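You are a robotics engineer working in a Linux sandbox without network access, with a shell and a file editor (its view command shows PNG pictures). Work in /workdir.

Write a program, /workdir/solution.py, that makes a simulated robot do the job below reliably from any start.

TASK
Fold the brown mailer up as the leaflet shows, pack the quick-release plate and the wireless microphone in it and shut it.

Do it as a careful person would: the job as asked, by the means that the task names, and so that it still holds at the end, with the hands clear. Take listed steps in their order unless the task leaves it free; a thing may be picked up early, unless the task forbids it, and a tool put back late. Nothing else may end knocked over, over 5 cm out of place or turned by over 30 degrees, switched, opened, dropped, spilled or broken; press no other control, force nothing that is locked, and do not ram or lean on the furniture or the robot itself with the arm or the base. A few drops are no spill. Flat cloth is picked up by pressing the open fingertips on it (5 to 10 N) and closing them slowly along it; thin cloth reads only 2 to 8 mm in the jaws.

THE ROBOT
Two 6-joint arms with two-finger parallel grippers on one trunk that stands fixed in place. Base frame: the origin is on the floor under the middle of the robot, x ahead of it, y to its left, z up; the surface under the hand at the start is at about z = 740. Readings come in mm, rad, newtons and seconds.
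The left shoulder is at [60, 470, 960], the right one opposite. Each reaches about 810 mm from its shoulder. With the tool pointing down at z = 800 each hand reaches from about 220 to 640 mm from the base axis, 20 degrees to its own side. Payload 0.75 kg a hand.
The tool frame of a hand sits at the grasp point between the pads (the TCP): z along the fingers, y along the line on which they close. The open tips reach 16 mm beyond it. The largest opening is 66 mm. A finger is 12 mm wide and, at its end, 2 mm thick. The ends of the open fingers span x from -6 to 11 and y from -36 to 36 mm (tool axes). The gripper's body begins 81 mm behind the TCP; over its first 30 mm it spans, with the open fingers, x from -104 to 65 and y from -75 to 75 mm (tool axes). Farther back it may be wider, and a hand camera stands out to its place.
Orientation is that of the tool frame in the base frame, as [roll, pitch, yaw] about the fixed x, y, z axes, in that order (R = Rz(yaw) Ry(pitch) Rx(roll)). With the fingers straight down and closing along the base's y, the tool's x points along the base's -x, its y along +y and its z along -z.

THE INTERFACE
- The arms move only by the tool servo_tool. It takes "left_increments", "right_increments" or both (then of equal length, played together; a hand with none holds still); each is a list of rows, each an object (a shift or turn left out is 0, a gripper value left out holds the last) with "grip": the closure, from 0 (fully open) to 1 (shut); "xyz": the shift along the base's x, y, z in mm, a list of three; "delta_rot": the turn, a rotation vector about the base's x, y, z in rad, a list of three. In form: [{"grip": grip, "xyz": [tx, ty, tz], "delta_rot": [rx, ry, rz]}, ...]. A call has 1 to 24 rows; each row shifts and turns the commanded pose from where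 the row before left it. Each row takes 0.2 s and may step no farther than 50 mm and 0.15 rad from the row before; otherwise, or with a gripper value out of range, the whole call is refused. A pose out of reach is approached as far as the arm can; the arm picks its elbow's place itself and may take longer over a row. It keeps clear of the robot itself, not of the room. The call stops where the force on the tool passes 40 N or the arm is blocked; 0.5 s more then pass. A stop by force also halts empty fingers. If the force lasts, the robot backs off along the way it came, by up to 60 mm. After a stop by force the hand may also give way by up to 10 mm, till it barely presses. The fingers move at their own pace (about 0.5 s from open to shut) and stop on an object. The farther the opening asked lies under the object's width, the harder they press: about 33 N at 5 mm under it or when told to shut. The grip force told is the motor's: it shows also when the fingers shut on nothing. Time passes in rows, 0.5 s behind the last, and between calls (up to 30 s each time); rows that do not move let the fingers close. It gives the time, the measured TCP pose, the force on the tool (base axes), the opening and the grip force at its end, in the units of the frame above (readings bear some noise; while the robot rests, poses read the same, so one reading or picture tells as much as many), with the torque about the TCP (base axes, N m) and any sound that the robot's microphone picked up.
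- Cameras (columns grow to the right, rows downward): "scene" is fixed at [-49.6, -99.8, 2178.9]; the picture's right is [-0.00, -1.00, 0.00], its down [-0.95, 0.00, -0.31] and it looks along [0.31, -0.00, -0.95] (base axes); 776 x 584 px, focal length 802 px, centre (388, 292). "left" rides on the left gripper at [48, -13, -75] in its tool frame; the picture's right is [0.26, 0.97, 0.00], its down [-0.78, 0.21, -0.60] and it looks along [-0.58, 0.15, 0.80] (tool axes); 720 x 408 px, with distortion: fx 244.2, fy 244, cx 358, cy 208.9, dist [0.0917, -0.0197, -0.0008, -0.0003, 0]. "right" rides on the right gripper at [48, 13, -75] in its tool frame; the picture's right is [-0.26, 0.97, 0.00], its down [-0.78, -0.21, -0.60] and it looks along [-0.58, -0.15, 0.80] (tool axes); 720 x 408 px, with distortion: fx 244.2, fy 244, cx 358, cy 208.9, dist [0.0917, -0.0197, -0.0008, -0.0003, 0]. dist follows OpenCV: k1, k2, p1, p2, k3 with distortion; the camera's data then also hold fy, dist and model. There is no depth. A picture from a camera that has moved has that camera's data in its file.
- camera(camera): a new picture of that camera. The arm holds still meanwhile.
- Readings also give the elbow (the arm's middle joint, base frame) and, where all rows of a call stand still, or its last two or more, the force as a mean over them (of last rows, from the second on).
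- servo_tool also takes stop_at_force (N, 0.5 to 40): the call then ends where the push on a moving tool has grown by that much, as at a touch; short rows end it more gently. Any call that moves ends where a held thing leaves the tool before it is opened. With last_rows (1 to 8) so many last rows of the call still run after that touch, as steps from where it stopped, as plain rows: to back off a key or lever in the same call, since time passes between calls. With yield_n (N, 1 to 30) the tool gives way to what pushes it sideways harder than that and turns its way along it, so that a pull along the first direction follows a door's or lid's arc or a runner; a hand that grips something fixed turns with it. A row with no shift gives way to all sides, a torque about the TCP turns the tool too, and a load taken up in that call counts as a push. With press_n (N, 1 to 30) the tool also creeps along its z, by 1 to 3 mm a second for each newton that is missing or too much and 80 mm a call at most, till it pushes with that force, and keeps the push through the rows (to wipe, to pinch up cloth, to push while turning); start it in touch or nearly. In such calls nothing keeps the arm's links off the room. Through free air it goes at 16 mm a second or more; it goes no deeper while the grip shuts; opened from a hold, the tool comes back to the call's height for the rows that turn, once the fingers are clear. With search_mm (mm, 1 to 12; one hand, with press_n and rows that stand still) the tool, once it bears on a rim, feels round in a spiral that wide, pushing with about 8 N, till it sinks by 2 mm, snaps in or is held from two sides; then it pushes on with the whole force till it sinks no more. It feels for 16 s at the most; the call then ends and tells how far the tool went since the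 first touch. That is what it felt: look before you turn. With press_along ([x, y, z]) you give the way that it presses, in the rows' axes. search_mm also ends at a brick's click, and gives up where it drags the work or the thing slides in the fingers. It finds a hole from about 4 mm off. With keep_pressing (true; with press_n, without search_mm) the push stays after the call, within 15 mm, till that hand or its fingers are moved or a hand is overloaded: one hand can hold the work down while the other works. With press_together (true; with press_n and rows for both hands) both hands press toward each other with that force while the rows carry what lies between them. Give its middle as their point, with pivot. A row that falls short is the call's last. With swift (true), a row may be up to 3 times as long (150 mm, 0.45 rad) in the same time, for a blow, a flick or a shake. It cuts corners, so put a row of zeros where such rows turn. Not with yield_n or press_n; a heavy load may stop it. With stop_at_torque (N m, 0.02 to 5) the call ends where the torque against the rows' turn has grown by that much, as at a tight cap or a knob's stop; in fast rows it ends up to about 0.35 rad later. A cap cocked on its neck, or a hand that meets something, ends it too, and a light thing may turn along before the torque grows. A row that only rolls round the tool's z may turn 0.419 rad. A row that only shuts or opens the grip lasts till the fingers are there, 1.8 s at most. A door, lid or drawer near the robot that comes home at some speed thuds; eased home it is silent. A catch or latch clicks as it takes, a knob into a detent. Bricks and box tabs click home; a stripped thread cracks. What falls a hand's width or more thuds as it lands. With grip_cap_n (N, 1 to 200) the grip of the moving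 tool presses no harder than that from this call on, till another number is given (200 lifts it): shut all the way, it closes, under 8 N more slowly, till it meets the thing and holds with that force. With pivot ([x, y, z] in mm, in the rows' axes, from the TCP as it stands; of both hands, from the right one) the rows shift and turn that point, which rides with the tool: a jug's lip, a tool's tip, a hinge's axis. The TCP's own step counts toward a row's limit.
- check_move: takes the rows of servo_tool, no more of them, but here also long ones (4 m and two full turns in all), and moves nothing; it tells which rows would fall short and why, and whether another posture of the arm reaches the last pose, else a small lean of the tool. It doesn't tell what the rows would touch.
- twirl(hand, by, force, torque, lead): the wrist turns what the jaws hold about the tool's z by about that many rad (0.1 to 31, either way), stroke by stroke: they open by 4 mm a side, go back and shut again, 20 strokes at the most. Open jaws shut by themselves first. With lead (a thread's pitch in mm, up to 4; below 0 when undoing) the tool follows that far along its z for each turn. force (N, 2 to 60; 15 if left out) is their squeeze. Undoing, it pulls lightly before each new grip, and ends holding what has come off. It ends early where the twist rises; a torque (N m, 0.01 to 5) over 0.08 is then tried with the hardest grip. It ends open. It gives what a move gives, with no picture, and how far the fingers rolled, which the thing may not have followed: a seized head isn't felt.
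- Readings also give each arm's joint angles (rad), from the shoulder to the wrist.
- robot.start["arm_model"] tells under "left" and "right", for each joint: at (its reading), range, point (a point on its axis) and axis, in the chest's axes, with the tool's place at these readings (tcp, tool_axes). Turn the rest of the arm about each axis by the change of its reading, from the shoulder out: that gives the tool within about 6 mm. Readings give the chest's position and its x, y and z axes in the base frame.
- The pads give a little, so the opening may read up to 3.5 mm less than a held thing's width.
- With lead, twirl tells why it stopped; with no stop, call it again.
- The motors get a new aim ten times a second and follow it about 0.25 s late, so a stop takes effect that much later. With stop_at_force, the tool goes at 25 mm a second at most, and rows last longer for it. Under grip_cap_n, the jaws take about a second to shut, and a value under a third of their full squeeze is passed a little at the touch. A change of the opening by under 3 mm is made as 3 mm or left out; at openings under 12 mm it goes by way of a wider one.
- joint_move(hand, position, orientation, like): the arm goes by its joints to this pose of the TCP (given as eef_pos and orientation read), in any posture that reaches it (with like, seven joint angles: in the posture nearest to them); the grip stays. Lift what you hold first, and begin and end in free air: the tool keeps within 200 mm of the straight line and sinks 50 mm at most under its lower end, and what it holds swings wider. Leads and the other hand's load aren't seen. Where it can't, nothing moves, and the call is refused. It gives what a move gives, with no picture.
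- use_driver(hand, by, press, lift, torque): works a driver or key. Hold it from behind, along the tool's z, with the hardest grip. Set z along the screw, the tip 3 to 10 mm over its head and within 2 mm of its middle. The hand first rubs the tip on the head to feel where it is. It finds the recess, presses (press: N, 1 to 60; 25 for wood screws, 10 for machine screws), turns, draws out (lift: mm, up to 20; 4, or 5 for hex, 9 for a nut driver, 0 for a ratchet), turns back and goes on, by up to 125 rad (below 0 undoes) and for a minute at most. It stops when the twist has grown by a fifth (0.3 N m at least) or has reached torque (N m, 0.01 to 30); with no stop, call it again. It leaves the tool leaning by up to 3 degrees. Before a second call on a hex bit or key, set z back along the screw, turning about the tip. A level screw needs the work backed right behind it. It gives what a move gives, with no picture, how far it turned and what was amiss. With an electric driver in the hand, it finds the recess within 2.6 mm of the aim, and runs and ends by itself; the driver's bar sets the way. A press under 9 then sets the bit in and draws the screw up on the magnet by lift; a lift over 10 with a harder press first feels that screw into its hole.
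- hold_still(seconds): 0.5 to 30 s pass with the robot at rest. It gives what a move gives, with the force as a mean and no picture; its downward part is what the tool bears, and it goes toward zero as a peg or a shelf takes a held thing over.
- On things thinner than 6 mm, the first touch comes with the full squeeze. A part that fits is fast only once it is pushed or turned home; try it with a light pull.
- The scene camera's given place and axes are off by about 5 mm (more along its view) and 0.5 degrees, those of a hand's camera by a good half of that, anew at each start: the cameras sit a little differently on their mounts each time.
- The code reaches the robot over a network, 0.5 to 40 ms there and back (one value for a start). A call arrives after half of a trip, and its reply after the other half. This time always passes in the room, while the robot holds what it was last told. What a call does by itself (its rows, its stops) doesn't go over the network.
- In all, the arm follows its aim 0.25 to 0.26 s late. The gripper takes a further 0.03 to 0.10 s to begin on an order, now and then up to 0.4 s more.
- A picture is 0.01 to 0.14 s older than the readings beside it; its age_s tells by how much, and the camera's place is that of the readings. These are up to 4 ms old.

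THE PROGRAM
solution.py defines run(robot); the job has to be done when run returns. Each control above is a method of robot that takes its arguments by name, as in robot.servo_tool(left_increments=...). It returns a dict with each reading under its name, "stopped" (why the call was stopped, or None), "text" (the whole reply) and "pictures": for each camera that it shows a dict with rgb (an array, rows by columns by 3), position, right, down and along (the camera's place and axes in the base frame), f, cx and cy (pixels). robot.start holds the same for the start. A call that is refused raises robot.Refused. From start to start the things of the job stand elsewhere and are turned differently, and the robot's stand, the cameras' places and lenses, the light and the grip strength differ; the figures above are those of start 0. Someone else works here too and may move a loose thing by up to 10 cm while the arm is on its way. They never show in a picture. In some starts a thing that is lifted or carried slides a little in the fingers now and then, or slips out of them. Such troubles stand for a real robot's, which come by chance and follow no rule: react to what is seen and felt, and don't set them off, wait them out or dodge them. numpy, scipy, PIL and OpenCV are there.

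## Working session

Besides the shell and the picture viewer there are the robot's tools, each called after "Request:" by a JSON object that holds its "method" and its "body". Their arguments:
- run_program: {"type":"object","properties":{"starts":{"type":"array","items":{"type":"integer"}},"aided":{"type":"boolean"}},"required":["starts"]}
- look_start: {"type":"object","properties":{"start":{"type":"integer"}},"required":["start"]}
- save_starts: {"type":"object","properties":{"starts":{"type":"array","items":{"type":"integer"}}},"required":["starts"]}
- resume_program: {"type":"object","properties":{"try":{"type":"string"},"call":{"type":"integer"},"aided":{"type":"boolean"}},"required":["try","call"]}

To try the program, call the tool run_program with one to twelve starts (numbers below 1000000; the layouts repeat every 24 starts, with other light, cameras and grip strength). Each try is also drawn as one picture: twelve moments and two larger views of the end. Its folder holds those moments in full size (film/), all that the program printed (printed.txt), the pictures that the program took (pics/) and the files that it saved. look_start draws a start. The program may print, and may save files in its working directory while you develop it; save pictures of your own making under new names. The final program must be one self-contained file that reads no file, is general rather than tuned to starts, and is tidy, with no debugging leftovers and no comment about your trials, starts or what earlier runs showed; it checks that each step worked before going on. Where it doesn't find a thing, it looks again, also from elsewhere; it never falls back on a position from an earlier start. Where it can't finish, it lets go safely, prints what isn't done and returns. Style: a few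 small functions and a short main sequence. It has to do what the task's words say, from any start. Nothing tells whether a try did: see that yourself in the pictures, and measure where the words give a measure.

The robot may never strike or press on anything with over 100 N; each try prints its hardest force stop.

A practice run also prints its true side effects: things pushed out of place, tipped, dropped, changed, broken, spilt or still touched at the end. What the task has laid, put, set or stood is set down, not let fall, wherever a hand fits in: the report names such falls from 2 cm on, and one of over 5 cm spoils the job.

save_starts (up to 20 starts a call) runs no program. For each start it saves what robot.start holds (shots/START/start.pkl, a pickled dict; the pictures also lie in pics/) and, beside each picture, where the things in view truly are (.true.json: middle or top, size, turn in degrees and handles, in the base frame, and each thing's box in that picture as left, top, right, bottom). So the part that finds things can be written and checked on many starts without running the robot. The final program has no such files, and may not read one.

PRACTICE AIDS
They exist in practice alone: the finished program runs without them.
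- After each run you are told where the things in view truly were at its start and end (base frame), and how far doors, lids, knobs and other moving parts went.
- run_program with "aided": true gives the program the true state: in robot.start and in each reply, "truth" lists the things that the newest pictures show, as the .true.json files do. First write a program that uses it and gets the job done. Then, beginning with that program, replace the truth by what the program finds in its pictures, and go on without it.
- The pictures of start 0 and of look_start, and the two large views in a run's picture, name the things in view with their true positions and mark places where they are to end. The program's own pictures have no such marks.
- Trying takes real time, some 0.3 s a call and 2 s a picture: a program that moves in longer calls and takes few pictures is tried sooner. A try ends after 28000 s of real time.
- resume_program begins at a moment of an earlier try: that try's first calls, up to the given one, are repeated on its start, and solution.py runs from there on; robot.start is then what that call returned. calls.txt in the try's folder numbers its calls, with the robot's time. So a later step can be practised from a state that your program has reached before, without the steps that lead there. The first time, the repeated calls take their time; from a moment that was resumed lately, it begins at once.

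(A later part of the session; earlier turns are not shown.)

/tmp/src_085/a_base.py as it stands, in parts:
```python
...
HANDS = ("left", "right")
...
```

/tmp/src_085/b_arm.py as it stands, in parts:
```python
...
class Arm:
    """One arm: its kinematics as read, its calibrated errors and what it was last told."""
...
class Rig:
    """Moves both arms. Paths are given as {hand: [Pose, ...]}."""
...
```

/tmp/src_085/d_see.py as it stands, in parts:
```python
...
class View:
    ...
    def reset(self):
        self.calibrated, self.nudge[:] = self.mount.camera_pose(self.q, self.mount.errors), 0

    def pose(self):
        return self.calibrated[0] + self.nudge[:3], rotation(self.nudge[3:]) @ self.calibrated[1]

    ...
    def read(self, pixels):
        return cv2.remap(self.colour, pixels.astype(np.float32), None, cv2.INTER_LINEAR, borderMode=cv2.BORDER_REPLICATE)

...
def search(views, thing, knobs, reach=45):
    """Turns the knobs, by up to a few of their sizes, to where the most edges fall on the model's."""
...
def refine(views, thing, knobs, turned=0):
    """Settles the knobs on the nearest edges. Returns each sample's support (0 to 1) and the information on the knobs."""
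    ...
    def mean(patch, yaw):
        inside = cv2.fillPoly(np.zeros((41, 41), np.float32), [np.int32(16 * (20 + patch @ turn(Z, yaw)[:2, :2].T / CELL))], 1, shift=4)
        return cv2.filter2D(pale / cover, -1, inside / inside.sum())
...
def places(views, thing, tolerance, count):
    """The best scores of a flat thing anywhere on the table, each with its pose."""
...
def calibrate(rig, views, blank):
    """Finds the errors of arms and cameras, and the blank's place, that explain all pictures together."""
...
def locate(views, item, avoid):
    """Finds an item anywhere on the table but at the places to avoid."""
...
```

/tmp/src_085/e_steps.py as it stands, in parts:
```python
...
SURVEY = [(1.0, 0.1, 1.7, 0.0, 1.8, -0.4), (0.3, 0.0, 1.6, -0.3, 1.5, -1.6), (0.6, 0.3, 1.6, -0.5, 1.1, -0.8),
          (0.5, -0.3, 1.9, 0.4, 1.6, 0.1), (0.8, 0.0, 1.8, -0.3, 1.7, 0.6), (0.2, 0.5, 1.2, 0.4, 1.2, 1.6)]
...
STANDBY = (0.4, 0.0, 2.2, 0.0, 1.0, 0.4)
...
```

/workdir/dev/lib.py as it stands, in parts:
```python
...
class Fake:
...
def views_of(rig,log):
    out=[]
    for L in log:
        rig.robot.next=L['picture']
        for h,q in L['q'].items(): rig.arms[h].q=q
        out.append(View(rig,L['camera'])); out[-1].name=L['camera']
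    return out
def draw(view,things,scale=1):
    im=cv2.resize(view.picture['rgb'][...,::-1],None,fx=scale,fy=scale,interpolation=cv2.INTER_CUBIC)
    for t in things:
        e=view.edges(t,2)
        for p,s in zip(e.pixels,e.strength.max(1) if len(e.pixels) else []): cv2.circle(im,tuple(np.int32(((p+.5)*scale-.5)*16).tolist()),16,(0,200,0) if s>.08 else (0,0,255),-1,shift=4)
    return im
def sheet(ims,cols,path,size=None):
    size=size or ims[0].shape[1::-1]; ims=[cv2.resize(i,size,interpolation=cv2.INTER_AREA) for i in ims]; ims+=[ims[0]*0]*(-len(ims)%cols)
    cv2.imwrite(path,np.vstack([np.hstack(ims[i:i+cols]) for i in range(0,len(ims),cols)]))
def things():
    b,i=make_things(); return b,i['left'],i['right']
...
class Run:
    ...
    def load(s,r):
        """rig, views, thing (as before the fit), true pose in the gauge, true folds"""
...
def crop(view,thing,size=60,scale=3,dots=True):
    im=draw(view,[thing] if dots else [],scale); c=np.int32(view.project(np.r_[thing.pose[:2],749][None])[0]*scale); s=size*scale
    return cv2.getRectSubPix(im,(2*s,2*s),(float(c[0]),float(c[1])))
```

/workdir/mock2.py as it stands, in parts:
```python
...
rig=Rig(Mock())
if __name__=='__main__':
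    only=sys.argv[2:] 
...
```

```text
truly, parts that move: brown mailer right outer wall turns from 90 (shut) to 0 (open) degrees: 0 at the start, -0.1 to 95.1 on the way, 89.6 at the end; brown mailer right wall top turns from 90 (shut) to 0 (open) degrees: 0 at the start, 0 to 98.2 on the way, 82.1 at the end; brown mailer right inner wall turns from 90 (shut) to 0 (open) degrees: 0 at the start, 0 to 108.7 on the way, 97.1 at the end; brown mailer right back ear turns from 90 (shut) to 0 (open) degrees: 0 at the start, -16.6 to 169.1 on the way, 89.5 at the end; brown mailer left back ear turns from 90 (shut) to 0 (open) degrees: 0 at the start, -17.3 to 165.5 on the way, 89.5 at the end; brown mailer left outer wall turns from 90 (shut) to 0 (open) degrees: 0 at the start, -0.2 to 90.4 on the way, 89.6 at the end; brown mailer right front ear turns from 90 (shut) to 0 (open) degrees: -0 at the start, -16.5 to 169.2 on the way, 89.5 at the end; brown mailer left wall top turns from 90 (shut) to 0 (open) degrees: 0 at the start, 0 to 98.2 on the way, 80.8 at the end
The mailer is folded, packed and shut.

start 230: the program ran to its end; ended at 1120 s after 695 calls; force stops 0; side effects: none; picture: runs/087_start230/film.png
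truly, at the start (base frame, mm): brown mailer middle [396.0, -49.0, 741.0], turned 56.0 degrees; quick-release plate middle [394.0, 257.0, 748.0], turned 61.0 degrees; brown mailer inside top [393.0, -47.0, 743.0], turned 56.0 degrees; wireless microphone middle [299.0, -385.0, 749.0], turned -87.0 degrees; brown mailer right back ear middle [390.0, 104.0, 741.0], turned to 0.0 degrees (shut 90.0, open 0.0); brown mailer right lid wing middle [306.0, 147.0, 741.0], turned to 0.0 degrees (shut 90.0, open 0.0); brown mailer left outer wall middle [323.0, -156.0, 741.0], turned to 0.0 degrees (shut 90.0, open 0.0); brown mailer back wall middle [319.0, 4.0, 741.0], turned to -0.0 degrees (shut 90.0, open 0.0); brown mailer left wall top middle [303.0, -185.0, 741.0], turned to 0.0 degrees (shut 90.0, open 0.0); brown mailer lid middle [244.0, 55.0, 741.0], turned to -0.0 degrees (shut 90.0, open 0.0); brown mailer left inner wall middle [284.0, -213.0, 741.0], turned to 0.0 degrees (shut 90.0, open 0.0); brown mailer left back ear middle [252.0, -98.0, 741.0], turned to 0.0 degrees (shut 90.0, open 0.0); brown mailer left front ear middle [403.0, -202.0, 741.0], turned to -0.0 degrees (shut 90.0, open 0.0); brown mailer right outer wall middle [470.0, 58.0, 741.0], turned to 0.0 degrees (shut 90.0, open 0.0); brown mailer right wall top middle [489.0, 87.0, 741.0], turned to 0.0 degrees (shut 90.0, open 0.0); brown mailer right inner wall middle [509.0, 115.0, 741.0], turned to 0.0 degrees (shut 90.0, open 0.0)
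truly, at the end (base frame, mm): brown mailer right wall top middle [352.0, -95.0, 805.0], turned to 79.5 degrees (shut 90.0, open 0.0); brown mailer left wall top middle [361.0, 95.0, 805.0], turned to 80.3 degrees (shut 90.0, open 0.0); brown mailer right outer wall middle [351.0, -99.0, 773.0], turned to 89.7 degrees (shut 90.0, open 0.0); brown mailer left outer wall middle [361.0, 98.0, 773.0], turned to 89.6 degrees (shut 90.0, open 0.0); brown mailer right inner wall middle [352.0, -92.0, 775.0], turned to 99.7 degrees (shut 90.0, open 0.0); brown mailer right lid wing middle [353.0, -88.0, 779.0], turned to 89.1 degrees (shut 90.0, open 0.0); brown mailer left inner wall middle [361.0, 91.0, 775.0], turned to 98.9 degrees (shut 90.0, open 0.0); brown mailer left lid wing middle [361.0, 87.0, 779.0], turned to 89.1 degrees (shut 90.0, open 0.0); leaflet middle [603.0, -458.0, 873.0], turned -86.0 degrees; brown mailer lid middle [357.0, 0.0, 802.0], turned to 91.5 degrees (shut 90.0, open 0.0); brown mailer front wall middle [294.0, 3.0, 773.0], turned to 89.2 degrees (shut 90.0, open 0.0); brown mailer tuck flap middle [298.0, 3.0, 772.0], turned to 88.1 degrees (shut 90.0, open 0.0); brown mailer back wall middle [417.0, -3.0, 773.0], turned to 90.7 degrees (shut 90.0, open 0.0)
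truly, parts that move: brown mailer right back ear turns from 90 (shut) to 0 (open) degrees: 0 at the start, -17 to 165.1 on the way, 89.6 at the end; brown mailer right lid wing turns from 90 (shut) to 0 (open) degrees: 0 at the start, 0 to 106.5 on the way, 89.1 at the end; brown mailer left outer wall turns from 90 (shut) to 0 (open) degrees: 0 at the start, -0.1 to 90.4 on the way, 89.6 at the end; brown mailer back wall turns from 90 (shut) to 0 (open) degrees: -0 at the start, -0.3 to 139 on the way, 90.7 at the end; brown mailer left wall top turns from 90 (shut) to 0 (open) degrees: 0 at the start, 0 to 98.1 on the way, 80.3 at the end; brown mailer lid turns from 90 (shut) to 0 (open) degrees: -0 at the start, -1.2 to 91.5 on the way, 91.5 at the end; brown mailer left inner wall turns from 90 (shut) to 0 (open) degrees: 0 at the start, 0 to 108.6 on the way, 98.9 at the end; brown mailer left back ear turns from 90 (shut) to 0 (open) degrees: 0 at the start, -16.8 to 165.2 on the way, 89.6 at the end
Backing off: the item is not in the fingers
The mailer is folded, packed and shut.
```

```bash
cd /workdir && ls runs/087_start225/pics/*.png | sed 's/.*\///' | sort -n | head -40 | tr '\n' ' '; python3 - <<'E'
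import glob
from PIL import Image,ImageDraw
ps=sorted(glob.glob('/workdir/runs/087_start225/pics/*.png'),key=lambda p:int(p.split('/')[-1].split('_')[0]))
ps=[p for p in ps if not p.split('/')[-1].startswith('000')][:20]
sh=Image.new('RGB',(1280,5*182))
for k,p in enumerate(ps):
    im=Image.open(p).resize((320,182)); ImageDraw.Draw(im).text((3,3),p.split('/')[-1],fill=(255,0,0)); sh.paste(im,(k%4*320,k//4*182))
sh.save('/tmp/s.png')
E
cat dev/lib.py; ls dev
```

```text
000_left.png 000_right.png 000_scene.png 003_left.png 006_left.png 008_left.png 010_left.png 012_left.png 015_left.png 018_right.png 021_right.png 023_right.png 025_right.png 027_right.png 030_right.png 032_scene.png 037_left.png 039_left.png 041_left.png 046_left.png 048_left.png 051_left.png 053_left.png 055_left.png 057_left.png 061_right.png 063_right.png 065_right.png 068_right.png 070_right.png 072_right.png 074_scene.png 079_left.png 081_left.png 083_left.png 088_left.png 090_left.png 093_left.png 095_left.png 097_left.png import pickle,sys,time,glob,os
exec(''.join(open(f).read() for f in sorted(glob.glob('/workdir/src/[a-d]_*.py'))))
np.set_printoptions(suppress=True,precision=1,linewidth=170)
sys.path.insert(0,'/workdir/dev'); from flat import blankpose
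class Fake:
    def __init__(s,start): s.start=start
    def camera(s,camera): return dict(pictures={camera:s.next})
def views_of(rig,log):
    out=[]
    for L in log:
        rig.robot.next=L['picture']
        for h,q in L['q'].items(): rig.arms[h].q=q
        out.append(View(rig,L['camera'])); out[-1].name=L['camera']
    return out
def draw(view,things,scale=1):
    im=cv2.resize(view.picture['rgb'][...,::-1],None,fx=scale,fy=scale,interpolation=cv2.INTER_CUBIC)
    for t in things:
        e=view.edges(t,2)
        for p,s in zip(e.pixels,e.strength.max(1) if len(e.pixels) else []): cv2.circle(im,tuple(np.int32(((p+.5)*scale-.5)*16).tolist()),16,(0,200,0) if s>.08 else (0,0,255),-1,shift=4)
    return im
def sheet(ims,cols,path,size=None):
    size=size or ims[0].shape[1::-1]; ims=[cv2.resize(i,size,interpolation=cv2.INTER_AREA) for i in ims]; ims+=[ims[0]*0]*(-len(ims)%cols)
    cv2.imwrite(path,np.vstack([np.hstack(ims[i:i+cols]) for i in range(0,len(ims),cols)]))
def things():
    b,i=make_things(); return b,i['left'],i['right']
exec(open('/workdir/dev/tru.py').read()); import cam
class Run:
    def __init__(s,name):
        s.name=name; s.dir=d='/workdir/runs/'+name; s.rec=pickle.load(open(d+'/rec.pkl','rb')); s.start=pickle.load(open(d+'/start.pkl','rb')); s.files=[f for f in sorted(glob.glob(d+'/pics/*.png'),key=lambda f:int(f.split('/')[-1].split('_')[0])) if '/000_' not in f]
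    def load(s,r):
        """rig, views, thing (as before the fit), true pose in the gauge, true folds"""
        if isinstance(r,int): r=s.rec[r]
        rig=Rig(Fake(s.start)); rig.post.errors=r['post'].copy(); rig.certainty=r['certainty']
        for h,a in rig.arms.items(): a.errors=r['errors'][h].copy(); a.rise=r['rise'][h]
        V=views_of(rig,[dict(v,picture=cam.load(s.files[v['pic']-1])) for v in r['views']]); th=[t for t in things() if t.name==r['name']][0]; th.pose[:]=r['pose']; th.folds.update(r['folds']); T=r['T']
        if 'mailer' in th.name: p=true_pose(T)
        else: t=T.get(th.name[4:].replace('micro','wireless micro')); p=t and np.r_[t['centre'][:2],np.radians(t['yaw'])]
        return rig,V,th,None if p is None else gauged(r['G'],p),true_folds(T)
    def of(s,*kinds): return [r for r in s.rec if r['kind'] in kinds]
def crop(view,thing,size=60,scale=3,dots=True):
    im=draw(view,[thing] if dots else [],scale); c=np.int32(view.project(np.r_[thing.pose[:2],749][None])[0]*scale); s=size*scale
    return cv2.getRectSubPix(im,(2*s,2*s),(float(c[0]),float(c[1])))
base.py
cal.py
cam.py
ctl.py
dbg.py
e.py
e_back.py
e_front.py
fit.py
flat.py
hook.py
kin.py
leaf.json
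lib.py
model.py
old_walls.py
par13.py
shape.py
src_v2
steps.py
steps_v1.py
tru.py
var.py
var_body.py
var_drop.py
var_roll.py
```

View /tmp/s.png

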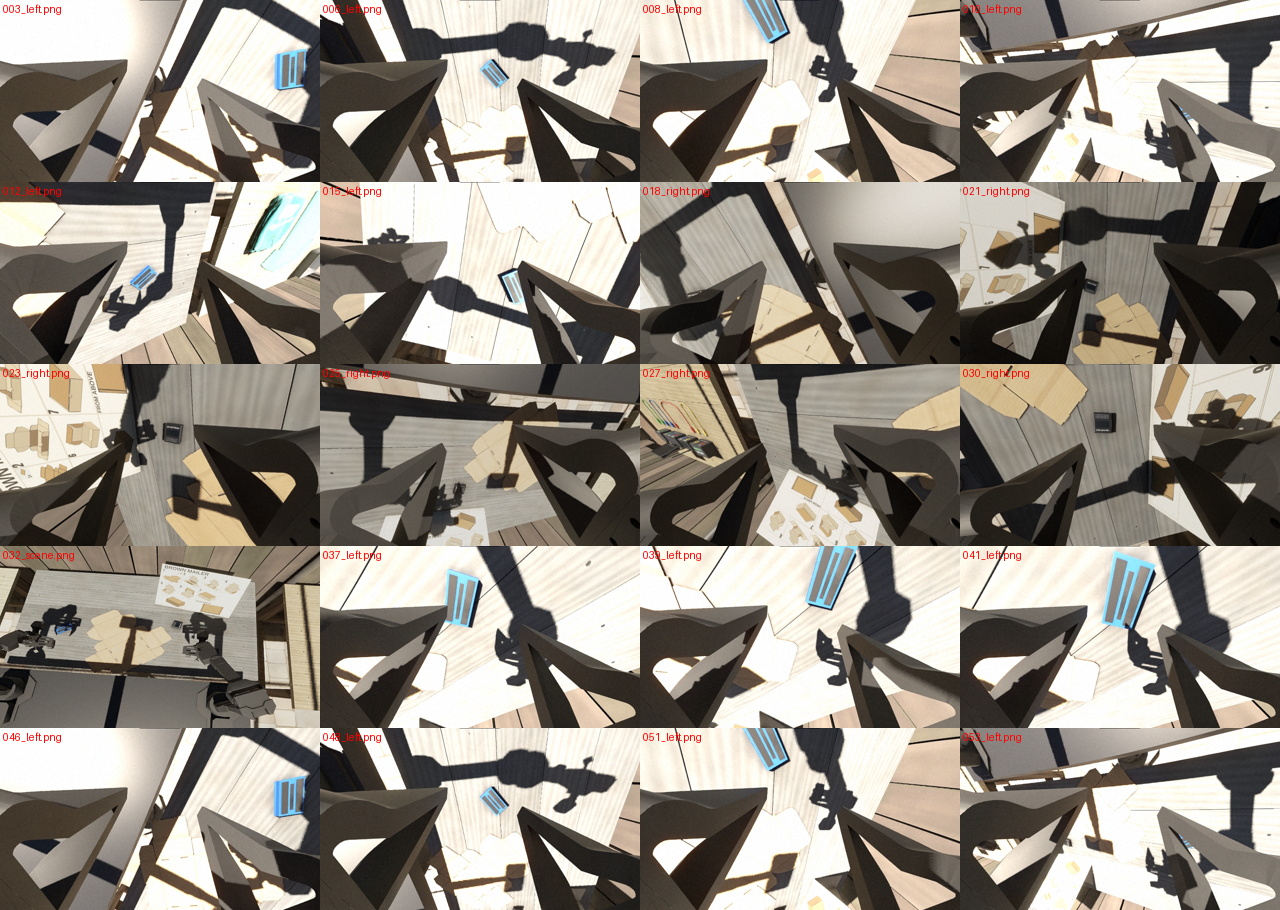

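```bash
cd /workdir && python3 - <<'E'
from PIL import Image
d='/workdir/runs/087_start225/pics/'
ps=['003_left','006_left','008_left','010_left','012_left','015_left']
sh=Image.new('RGB',(1296,3*367))
for k,p in enumerate(ps):
    sh.paste(Image.open(d+p+'.png').resize((648,367),Image.LANCZOS),(k%2*648,k//2*367))
sh.save('/tmp/s.png')
E
cat dev/cam.py; cat runs/087_start225/pics/006_left.json; ls shots | wc -l; ls shots | tr '\n' ' '; cat smoke.py
```

```text
import numpy as np, cv2, json
from PIL import Image
def load(png):
    c=json.load(open(png[:-4]+'.json')); c={k:(np.array(v) if isinstance(v,list) else v) for k,v in c.items()}
    c['rgb']=np.array(Image.open(png).convert('RGB')); return c
def project(c,P):
    d=P-c['position']; z=d@c['along']; x=d@c['right']/z; y=d@c['down']/z
    if 'dist' in c:
        k1,k2,p1,p2,k3=c['dist']; r=x*x+y*y; g=1+k1*r+k2*r*r+k3*r**3
        x,y=x*g+2*p1*x*y+p2*(r+2*x*x),y*g+p1*(r+2*y*y)+2*p2*x*y
    return np.stack([c['cx']+c['f']*x,c['cy']+c.get('fy',c['f'])*y],-1)
def rect(c,cx,cy,yaw,s=2,z=743,ur=(-260,260),vr=(-150,330)):
    u,v=np.meshgrid(np.arange(ur[0],ur[1],1/s),np.arange(vr[1],vr[0],-1/s))
    a=np.radians(yaw); P=np.stack([cx+u*np.cos(a)-v*np.sin(a),cy+u*np.sin(a)+v*np.cos(a),0*u+z],-1)
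    m=project(c,P).astype(np.float32)
    return cv2.remap(c['rgb'],m[...,0],m[...,1],cv2.INTER_CUBIC)
{"position": [425.3, 441.5, 1130.5], "right": [0.9939, -0.095, 0.0571], "down": [-0.1088, -0.934, 0.3403], "along": [0.021, -0.3445, -0.9386], "f": 244.2, "cx": 358.0, "cy": 208.9, "fy": 244.0, "dist": [0.0917, -0.0197, -0.0008, -0.0003, 0], "model": "radial", "age_s": 0.03}36
0 1 10 11 12 13 135 14 15 154 16 17 18 184 186 19 194 195 196 197 198 199 2 20 200 21 22 23 3 4 5 6 7 8 9 91 """Runs solution.py as built on a fake robot that follows commands; vision is stubbed below the hook's wrappers. argv: snag rate"""
import pickle,sys,os,json,numpy as np
src=open('/workdir/solution.py').read(); os.makedirs('/tmp/smoke',exist_ok=True); start=pickle.load(open('/workdir/shots/13/start.pkl','rb')); os.chdir('/tmp/smoke')
RATE=float(sys.argv[1]) if len(sys.argv)>1 else 0; rnd=np.random.default_rng(int(sys.argv[2]) if len(sys.argv)>2 else 0)
stub='''
def places(views,t,*a): yield 1,np.array([300.,-20,-1.3])
def sightings(views,blank,doubt): return [(v,*v.pose(),np.eye(6)) for v in views]
def locate(v,t,avoid): list(avoid); t.pose[:]=(480,300*(1 if 'plate' in t.name else -1),.4); return 1
def search(v,t,k,*a): return np.zeros(len(k))
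def refine(v,t,k,*a): return np.ones(100),0
def scan(*a): pass
_ag=agreement
def agreement(v,t): _ag(v,t); return 1
'''
k=src.index('# ---------------------------------------------------------------- looking about'); G={}; exec(src[:k]+stub+src[k:],G); R=G['Rotation']
class Robot:
    class Refused(Exception): pass
    def __init__(s):
        s.start=start; s.t=0; s.n=0; s.arms={h:G['Arm'](h,start) for h in G['HANDS']}; s.P={h:list(G['read_pose'](start,h)) for h in s.arms}; s.g=dict.fromkeys(s.arms,66.)
    def reply(s,stop=None):
        s.n+=1; s.t+=1; r=dict(stopped=stop,text='',time=s.t,heard='click, click' if s.n%7==0 else None)
        for h,a in s.arms.items():
            a.q=a.inverse(*s.P[h],a.q)[0]; p,M=a.forward(a.q+G['SAG']*a.loads(a.q))[:2]
            r.update({h+'_eef_pos':p.tolist(),h+'_orientation':R.from_matrix(M).as_euler('xyz').tolist(),h+'_joint angles':np.insert(a.q,2,0).tolist(),h+'_finger_force':30,h+'_width':45 if abs(s.g[h]-33)<.1 else max(s.g[h],8)})
        return r
    def joint_move(s,**k):
        json.dumps(k); h=k['hand']; s.P[h]=[np.array(k['position']),R.from_euler('xyz',k['orientation']).as_matrix()]; s.arms[h].q=np.delete(k['like'],2); return s.reply()
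    def servo_tool(s,**k):
        json.dumps(k); L={len(v) for m,v in k.items() if 'incr' in m}; assert len(L)==1 and 0<min(L)<25,L; assert set(k)<={'left_increments','right_increments','grip_cap_n'}
        for h in s.arms:
            for row in k.get(h+'_increments',[]):
                assert np.linalg.norm(row['xyz'])<=50 and np.linalg.norm(row['delta_rot'])<=.15
                s.P[h]=[s.P[h][0]+row['xyz'],R.from_rotvec(row['delta_rot']).as_matrix()@s.P[h][1]]; s.g[h]=66*(1-row['grip']); s.arms[h].q=s.arms[h].inverse(*s.P[h],s.arms[h].q)[0]
        return s.reply(rnd.choice(['force','stopped in row 1 (right hand): the held thing left the tool']) if rnd.random()<RATE else None)
    def camera(s,camera):
        p=dict(start['pictures'][camera])
        if camera in s.arms: a=s.arms[camera]; x,M=s.P[camera]; C=M@a.lens[1]; p.update(position=x+M@a.lens[0],right=C[:,0],down=C[:,1],along=C[:,2])
        return dict(pictures={camera:p},truth=[])
if os.path.exists('log.txt') and 'class Spy' not in src: os.remove('log.txt')
r=Robot(); G['run'](r); print('calls',r.n); os.system("grep -v '^    \\.' log.txt 2>/dev/null | grep -v 'look\\|touch\\|^#' | cut -c1-150 | tail -12")
```

View /tmp/s.png

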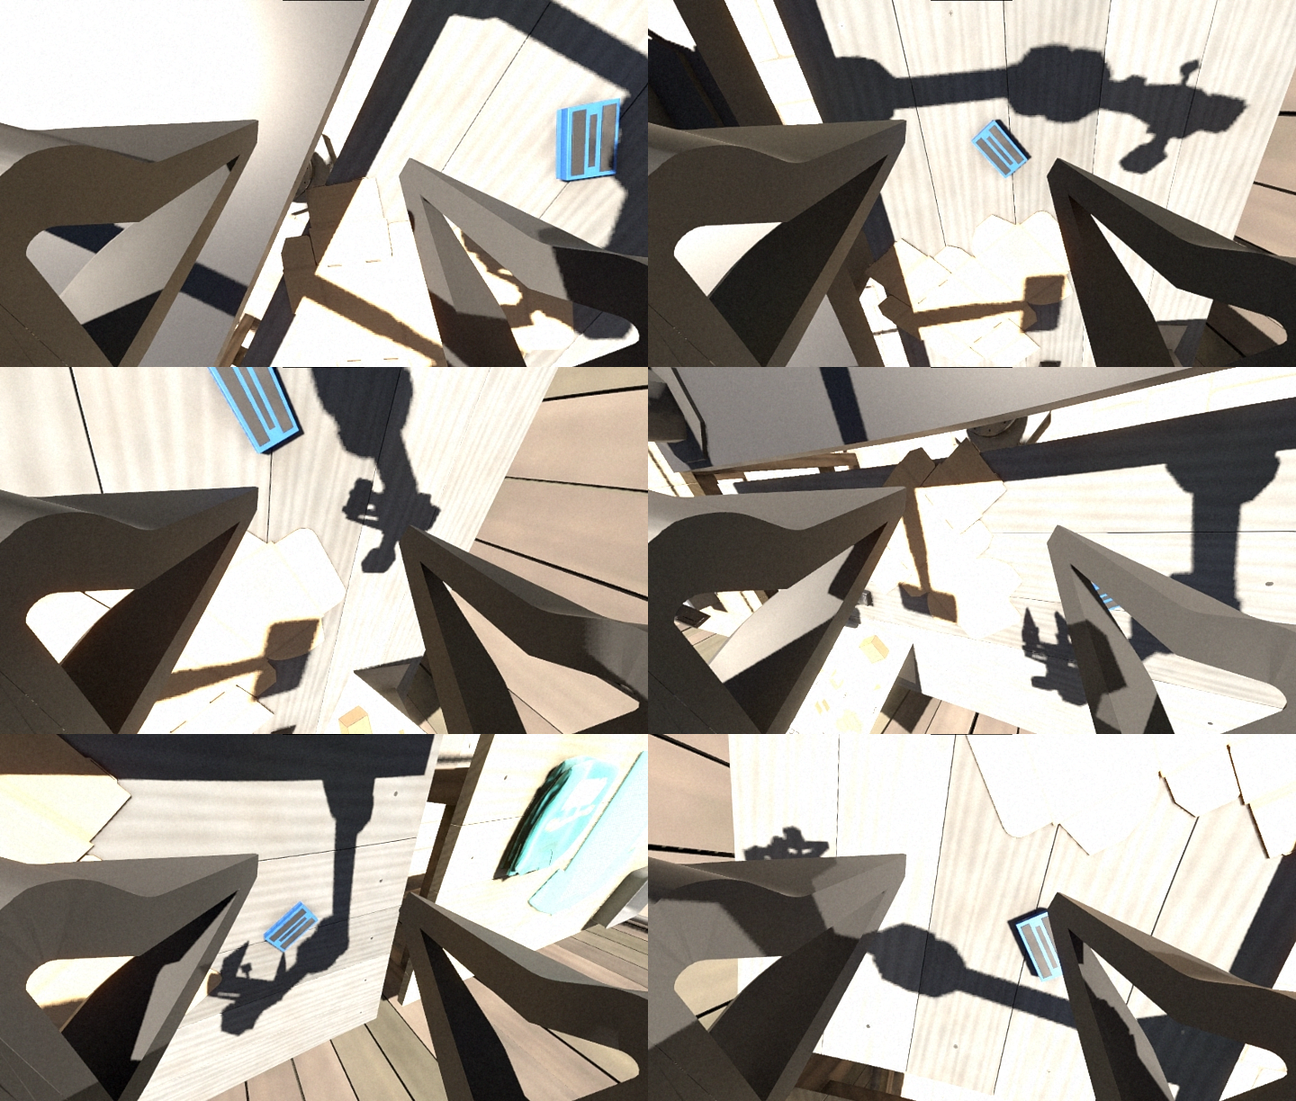

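Request:
{"method": "save_starts", "body": {"starts": [225]}}

```text
shots/225: start.pkl, pics/000_scene.true.json, pics/000_right.true.json, pics/000_left.true.json
```

```bash
cd /workdir && export OMP_NUM_THREADS=1 OPENBLAS_NUM_THREADS=1 && cat > t40.py <<'E'
import glob,numpy as np,re
from PIL import Image
best={}
for d in sorted(glob.glob('runs/*_start*')):
    if int(d[5:8])>=66 and glob.glob(d+'/pics/0[0-3]*_scene.png')[1:]: best[int(d.split('start')[1])]=d
rows=[]
for s,d in best.items():
    for c in ('left','right','scene'):
        ps=[p for p in sorted(glob.glob(f'{d}/pics/0[0-3]*_{c}.png')) if '/000_' not in p][:6]
        if not ps: continue
        a=np.array([np.array(Image.open(p).convert('RGB'))[::4,::4] for p in ps])
        rows.append(((a.min(-1)>245).mean(),(a.max(-1)>250).mean(),a.mean(),s,c,d))
rows.sort(reverse=True)
print(len(best),len(rows))
for r in rows[:22]: print('%.3f %.3f %.0f'%r[:3],*r[3:])
rows.sort(key=lambda r:r[2])
print('dark')
for r in rows[:6]: print('%.3f %.3f %.0f'%r[:3],*r[3:])
print(np.percentile([r[2] for r in rows if r[4]!='scene'],[0,5,25,50,75,95,100]),np.percentile([r[2] for r in rows if r[4]=='scene'],[0,5,25,50,75,95,100]))
E
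python3 t40.py; cat dev/hook.py | head -80
```

```text
119 357
0.195 0.329 154 225 left runs/087_start225
0.143 0.245 146 169 right runs/079_start169
0.140 0.227 153 177 right runs/080_start177
0.136 0.237 151 94 right runs/076_start94
0.109 0.140 131 49 right runs/072_start49
0.105 0.210 135 50 right runs/071_start50
0.091 0.111 121 62 right runs/072_start62
0.090 0.119 135 112 right runs/075_start112
0.086 0.174 132 57 right runs/072_start57
0.079 0.149 117 193 right runs/081_start193
0.077 0.142 144 172 scene runs/080_start172
0.068 0.090 116 113 right runs/076_start113
0.068 0.092 113 61 right runs/074_start61
0.067 0.203 136 179 right runs/080_start179
0.066 0.160 136 214 right runs/086_start214
0.066 0.111 133 61 scene runs/074_start61
0.066 0.151 132 170 scene runs/080_start170
0.066 0.108 126 192 right runs/081_start192
0.065 0.092 125 139 right runs/078_start139
0.065 0.072 133 179 scene runs/080_start179
0.064 0.077 149 169 scene runs/079_start169
0.063 0.173 145 103 scene runs/075_start103
dark
0.000 0.000 92 221 right runs/087_start221
0.000 0.000 96 174 right runs/080_start174
0.000 0.000 96 68 left runs/075_start68
0.000 0.000 96 205 left runs/085_start205
0.000 0.000 97 112 scene runs/075_start112
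0.000 0.000 97 209 left runs/086_start209
[ 92.39852336 101.01341095 109.14203507 115.31762285 121.04849159
 133.10912657 154.3787854 ] [ 97.06565692 111.25023302 120.40711646 130.71222285 137.11450831
 146.8630137  152.46564751]
import pickle,copy,traceback,time
class Spy:
    def __init__(s,robot): s.robot=robot; s.n=0; s.start=robot.start; s.Refused=robot.Refused; s.T={}; s.pic=0; s.t=0
    def __getattr__(s,k):
        def g(**a):
            s.n+=1; r=getattr(s.robot,k)(**a); s.t=r.get('time',s.t)
            if k=='camera': s.T.update({t['name']:t for t in r.get('truth',[])}); s.pic+=1
            else: s.T={}if k=='servo_tool' else s.T
            if r.get('stopped') or r.get('heard'): log('   !',s.n,(r.get('stopped') or '')[:70],r.get('heard') or '')
            return r
        return g
LOG=open('log.txt','w'); REC=[]; TOUCH=[]; ST=dict(G=np.zeros(3),step='')
def log(*a): print(*a,file=LOG,flush=True)
def state(rig): return dict(errors={h:a.errors.copy() for h,a in rig.arms.items()},rise={h:a.rise for h,a in rig.arms.items()},post=rig.post.errors.copy(),certainty=rig.certainty)
_View=View
class View(_View):
    def __init__(s,rig,camera):
        super().__init__(rig,camera); s.rec=dict(camera=camera,q={h:a.q for h,a in rig.arms.items()},pic=rig.robot.pic)
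def record(kind,views,thing,**k):
    REC.append(dict(kind=kind,step=ST['step'],views=[v.rec for v in views],name=thing.name,pose=thing.pose.copy(),folds=dict(thing.folds),T=dict(RIG.robot.T),G=ST['G'].copy(),**state(RIG),**k)); pickle.dump(REC,open('rec.pkl','wb'))
_track=track
def track(views,box,*a,**k):
    record('track',views,box,args=copy.deepcopy(a)); r=_track(views,box,*a,**k); ST['sh']=ST.get('sh','')+' %.2f'%r; return r
_look=look
def look(rig,box,*a):
    try: return _look(rig,box,*a)
    finally: tell(box)
def tell(box):
    r=ST.pop('sh',''); T=RIG.robot.T; p=true_pose(T) if T else None
    if p is None: log('  look'+r,box.pose.round(2),fstr(box.folds)); return
    F=true_folds(T); g=gauged(ST['G'],p); b=T.get('brown mailer',{})
    log('  look'+r,'at (%.0f %.0f %.1f)'%(*p[:2],np.degrees(p[2])),'tilt%s'%b['tilt'] if b.get('tilt') else '','err',perr(box.pose,g),fstr(F,box.folds))
    if FALLBACK:
        if np.abs([*(box.pose-g)[:2],150*wrap((box.pose-g)[2])]).max()>(4 if ST.get('cal') else 10): box.pose[:]=g; log('   pose from truth')
        for n,v in F.items():
            if abs(box.folds[n]-v)>8: box.folds[n]=v
_calibrate=calibrate
def calibrate(rig,views,blank):
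    record('cal',views,blank); t=time.process_time(); r=_calibrate(rig,views,blank); p=true_pose(rig.robot.T) if rig.robot.T else None
    if p is not None: ST['G']=gauge(blank.pose,p)
    ST['cal']=len(views)>15; log('  cal',len(r),'/',len(views),'gauge',perr(ST['G'],NONE),'%.0fs'%(time.process_time()-t)); return r
def item_err(item):
    t=RIG.robot.T.get(item.name[4:].replace('micro','wireless micro'))
    return 'at %s err '%t['centre']+perr(item.pose,gauged(ST['G'],np.r_[t['centre'][:2],np.radians(t['yaw'])]),np.pi) if t else ''
_locate=locate
def locate(views,item,*a):
    record('locate',views,item,args=copy.deepcopy(a)); r=_locate(views,item,*a); log('  locate',item.name[4:9],item_err(item)); item_fallback(item); return r
def item_fallback(item):
    t=RIG.robot.T.get(item.name[4:].replace('micro','wireless micro'))
    if t and FALLBACK:
        p=gauged(ST['G'],np.r_[t['centre'][:2],np.radians(t['yaw'])])
        if np.linalg.norm((p-item.pose)[:2])>8: item.pose[:2]=p[:2]; item.pose[2]+=wrap(p[2]-item.pose[2],np.pi); log('   item from truth')
_fit=fit
def fit(views,thing,*a):
    if sys._getframe(1).f_code.co_name=='confirm': record(sys._getframe(2).f_code.co_name,views,thing)
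    return _fit(views,thing,*a)
_agreement=agreement
def agreement(view,item):
    r=_agreement(view,item); ST.setdefault('ag',[]).append('%.2f'%r); return r
def logged(f):
    def g(rig,*a):
        try: return f(rig,*a)
        finally:
            item=[x for x in a if isinstance(x,Thing)][-1]; ag=ST.pop('ag',[])
            if ag: log('  '+f.__name__,*ag,item_err(item))
    g.__name__=f.__name__; return g
peer=logged(peer); pack=logged(pack)
_attempt=attempt
def attempt(rig,action,*a):
    def g(rig,*a):
        try: return action(rig,*a)
        except Snag as e: log('  SNAG',getattr(action,'__name__','')  ,str(e)[:90]); raise
    return _attempt(rig,g,*a)
_touch=Rig.touch
def touch(s,paths):
    b={h:s.arms[h].rise for h in paths}; _touch(s,paths); TOUCH.append((ST['step'],{h:(s.reading(h),paths[h][-1].place[2]) for h in paths})); pickle.dump(TOUCH,open('touch.pkl','wb')); log('   touch',*['%.1f(%+.1f)'%(s.arms[h].rise,s.arms[h].rise-b[h]) for h in paths])
Rig.touch=touch
def who(n):
    f=sys._getframe(n)
    return (f.f_back if f.f_code.co_name in('go','carry') else f).f_code.co_name
```

```bash
cd /workdir && export OMP_NUM_THREADS=1 OPENBLAS_NUM_THREADS=1 && cat dev/tru.py && cat > t41.py <<'E'
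exec(open('/workdir/dev/lib.py').read())
exec(open('/workdir/src/e_steps.py').read())
def survey_views(run,start):
    rig=Rig(Fake(start)); d='/workdir/runs/'+run
    files=[f for f in sorted(glob.glob(d+'/pics/*.png'),key=lambda f:int(f.split('/')[-1].split('_')[0])) if '/000_' not in f]
    log=[]; S=np.array(STANDBY)
    for k,f in enumerate(files[:13]):
        c=f.split('_')[-1][:-4]; q={h:S for h in HANDS}
        if c in HANDS: q[c]=np.array(SURVEY[k%6])
        log.append(dict(camera=c,q=q,picture=cam.load(f)))
    return rig,views_of(rig,log),files
if __name__=='__main__':
    start=pickle.load(open('shots/225/start.pkl','rb'))
    rig,V,files=survey_views('087_start225',start); box,plate,mic=things()
    _,box.pose[:]=next(places(V,box,12,1)); print(box.pose)
    sizes=np.repeat([15,.05],3)
    ims=[]
    for v in V:
        knobs=[(v.nudge,k,s) for k,s in enumerate(sizes)]
        sup,inf=refine([v],box,knobs,search([v],box,knobs)); print(v.name,'%.0f/%d'%(sup.sum(),len(sup)),v.nudge*[1,1,1,57,57,57])
        if v.name=='left': ims.append(draw(v,[box]))
        v.reset()
    sheet(ims,2,'/tmp/s.png',(648,367))
    ok=calibrate(rig,V,box); print([v.name for v in ok],box.pose)
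    for h in HANDS: print(h,rig.arms[h].errors/Arm.sizes)
    locate(V,plate,[]); print(plate.pose)
E
python3 t41.py
```

```text
TN={'front':'front wall','back':'back wall','lid':'lid','tuck':'tuck flap'}; SH={'front':'F','back':'B','lid':'L','tuck':'T'}
for _h in HANDS:
    for _a,_b,_c in (('front ear','front ear','fe'),('back ear','back ear','be'),('wing','lid wing','w'),('outer','outer wall','o'),('top','wall top','t'),('inner','inner wall','i')): TN[f'{_h} {_a}']=f'{_h} {_b}'; SH[f'{_h} {_a}']=_h[0]+_c
def true_folds(T): return {n:T['brown mailer '+m]['now'] for n,m in TN.items() if 'brown mailer '+m in T}
def true_pose(T):
    piv={'back wall':(0,61.5),'front wall':(0,-61.5),'left outer wall':(-98.2,0),'right outer wall':(98.2,0)}; A=[];B=[]; F=true_folds(T)
    for k,v in piv.items():
        if 'brown mailer '+k in T: A.append(complex(*v)); B.append(complex(*T['brown mailer '+k]['pivot'][:2]))
    for h,s in SIDE.items():
        if abs(F.get(h+' outer',9))<1:
            for k,u in (('wall top',161.3),('inner wall',168)):
                if f'brown mailer {h} {k}' in T: A.append(-s*u); B.append(complex(*T[f'brown mailer {h} {k}']['pivot'][:2]))
    if 'brown mailer' in T: A.append(0); B.append(complex(*T['brown mailer']['centre'][:2]))
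    if len(A)<2: return None
    A=np.array(A);B=np.array(B); r=np.sum((B-B.mean())*np.conj(A-A.mean())); r/=abs(r); c=B.mean()-r*A.mean()
    return np.array([c.real,c.imag,np.angle(r)])
def gauged(G,p): return np.r_[rotation(G[2]*Z)[:2,:2]@(p[:2]-[350,0])+[350,0]+G[:2],p[2]+G[2]]
def gauge(est,p):
    a=wrap(est[2]-p[2]); return np.r_[est[:2]-gauged(np.r_[0,0,a],p)[:2],a]
def perr(a,b,per=2*np.pi): return '[%.1f %.1f %.1f]'%(*(a-b)[:2],np.degrees(wrap((a-b)[2],per)))
def fstr(F,est=None): return ' '.join(f"{SH[n]}{v:.0f}"+(f"({est[n]:.0f})" if est and abs(est[n]-v)>3.5 else '') for n,v in F.items() if abs(v)>.5 or est and abs(est[n])>3.5)
[352.5 -12.5  -0.9]
left 26/70 [ -9.3 -12.2 -21.2  -1.8   2.9  -2.1]
left 35/175 [ 14.2   6.7 -19.2  -2.7   1.5  -4.1]
left 24/88 [-18.6  -7.6 -21.4  -1.9   0.1  -1. ]
left 31/170 [-17.7 -12.   -8.   -2.   -2.1  -1.7]
left 2/13 [ 1.9  2.  -0.2  0.4 -0.5 -0.7]
left 14/73 [ -5.4 -12.4 -22.6  -0.4  -0.2  -1.6]
right 36/66 [ 3.3  6.5 -2.8 -0.8 -0.7 -0.7]
right 101/133 [-11.2   2.7   0.2  -1.1  -2.5  -1. ]
right 63/75 [-10.2   6.3   5.3   0.1  -1.8  -0.4]
right 114/156 [-13.1   5.6  -5.1  -2.   -1.6  -1.7]
right 7/10 [ 4.9 -0.3  0.2 -0.  -1.1 -0.4]
right 44/51 [-10.    3.5  -5.1  -1.   -0.3  -1.3]
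scene 175/219 [-22.8  -5.7 -14.4   0.8  -0.8   0.2]
['left', 'right', 'right', 'right', 'right', 'right', 'scene'] [369.2 -12.3  -0.9]
left [ 0.6  0.9 -0.1  0.5 -1.  -0.8  0.5 -0.1 -0.   0.1  0.2 -0.3 -0.6  0.1  0.3 -0.2  0.1  0.2  0.  -0.1  0.1]
right [ 0.4 -0.1 -0.1 -0.9 -0.3  1.2  0.1 -0.2  0.1  0.4  0.4  0.3 -0.7  0.1 -0.3 -0.4  0.4  0.2  0.3 -0.1  0.1]
[481.9 340.   -2.6]
```

View /tmp/s.png

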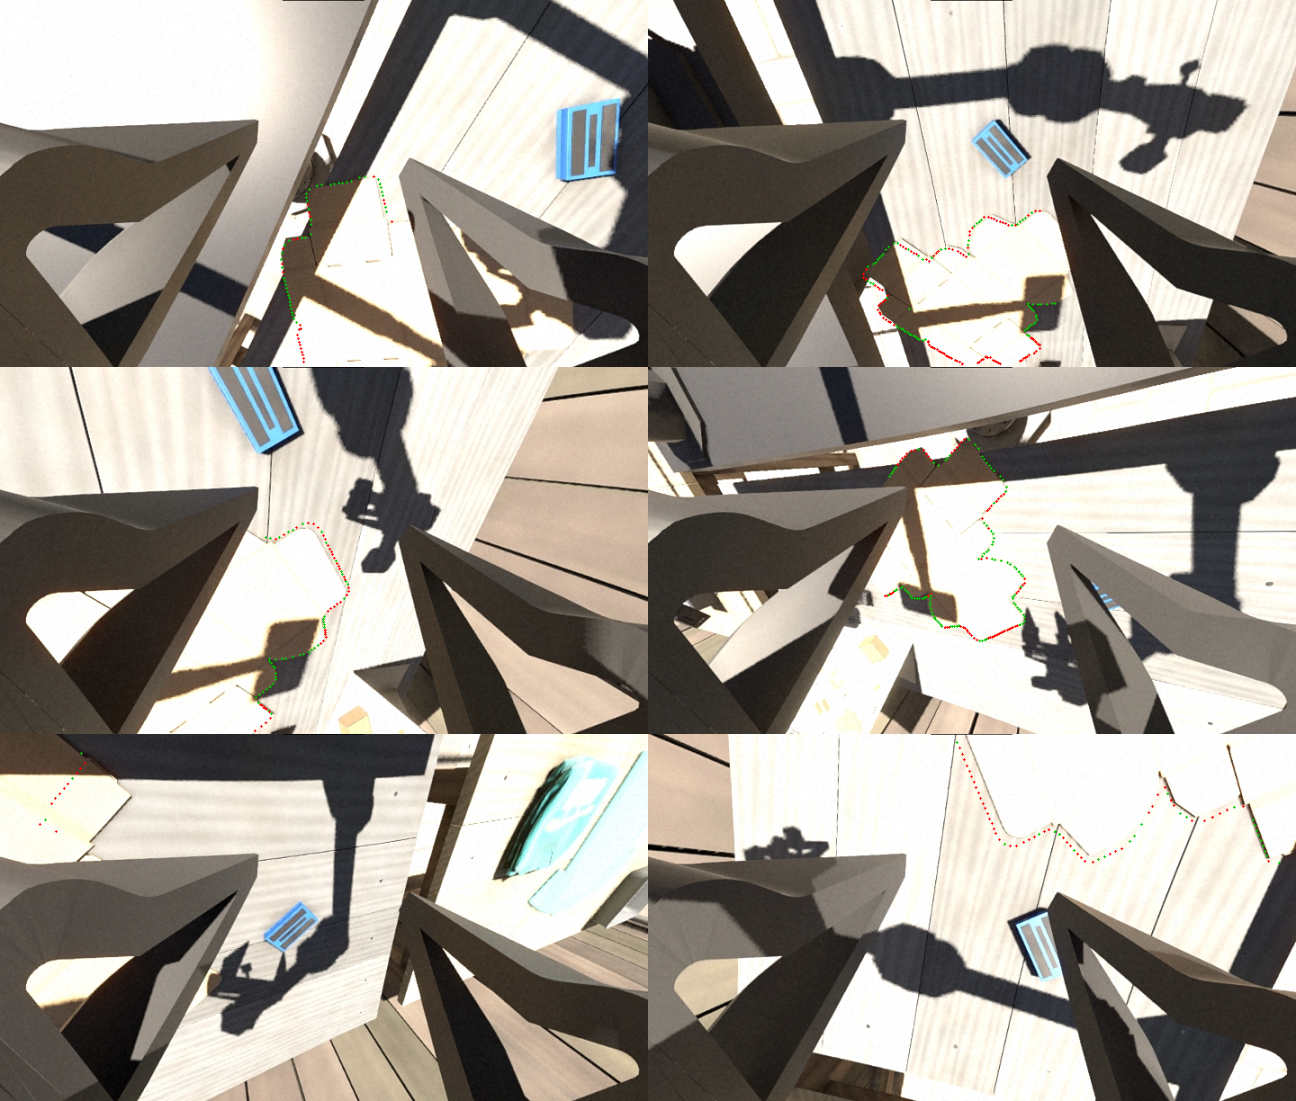

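```bash
cd /workdir && python3 - <<'E'
from PIL import Image
import numpy as np, cv2
d='/workdir/runs/087_start225/pics/'
ps=[('003_left',(330,180,470,320)),('006_left',(300,200,480,380)),('008_left',(260,150,420,310)),('010_left',(300,130,480,310)),('015_left',(340,0,520,180)),('041_left',(130,200,330,400))]
sh=Image.new('RGB',(1290,860))
for k,(p,b) in enumerate(ps):
    a=np.array(Image.open(d+p+'.png').convert('RGB').crop(b)).astype(float)
    a=np.clip((a-195)/60*255,0,255).astype(np.uint8)
    sh.paste(Image.fromarray(a).resize((430,430),Image.NEAREST),(k%3*430,k//3*430))
sh.save('/tmp/s.png')
a=np.array(Image.open(d+'008_left.png').convert('RGB')); print(a[215,350:385].T)
a=np.array(Image.open(d+'006_left.png').convert('RGB')); print(a[222:250,440].T)
a=np.array(Image.open(d+'010_left.png').convert('RGB')); print(a[245,400:435].T)
a=np.array(Image.open(d+'015_left.png').convert('RGB')); print(a[60,355:390].T)
E
```

```text
[[255 255 255 254 252 254 255 255 255 255 255 251 252 250 254 255 255 213
  228 243 243 243 247 250 251 248 240 240 239 244 250 251 248 243 240]
 [255 255 255 255 253 255 255 255 255 255 255 249 253 254 253 255 255 198
  214 231 232 237 239 242 243 237 229 226 225 232 241 242 238 235 231]
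 [255 255 255 255 253 255 255 255 254 255 255 250 250 250 249 245 238 180
  197 215 218 221 224 227 227 224 216 215 211 218 224 227 225 220 217]]
[[234 232 228 230 234 233 230 235 238 232 230 229 228 248 255 251 253 255
  253 252 255 252 253 252 251 255 255 254]
 [224 223 220 220 227 223 221 227 226 220 220 218 216 239 255 250 253 255
  254 253 255 250 254 253 253 254 254 254]
 [207 205 204 205 210 212 209 211 213 206 205 203 196 212 235 238 249 255
  252 250 253 251 254 252 250 254 255 255]]
[[253 255 255 255 255 255 255 255 255 255 253 251 254 255 255 253 255 254
  252 253 255 255 255 255 255 255 255 255 255 251 251 252 253 249 249]
 [254 255 255 255 255 255 255 255 255 255 250 244 246 253 254 252 254 254
  251 254 255 255 255 255 252 252 253 251 252 247 247 247 249 244 248]
 [254 255 255 255 255 255 255 255 253 248 237 231 233 239 243 242 246 245
  242 241 248 248 244 247 240 241 239 240 238 233 234 229 232 229 232]]
[[253 252 252 250 250 251 255 254 253 252 253 253 253 255 252 255 255 255
  254 247 222 176 233 255 255 255 255 255 255 255 255 255 255 252 255]
 [244 240 241 240 239 243 248 247 249 249 250 252 251 253 248 253 250 248
  242 233 208 163 219 255 252 255 255 255 255 255 255 255 255 254 255]
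 [226 222 222 221 221 224 233 234 235 233 234 237 239 241 232 239 233 229
  223 217 192 141 201 248 247 253 255 255 255 255 255 255 255 253 255]]
```

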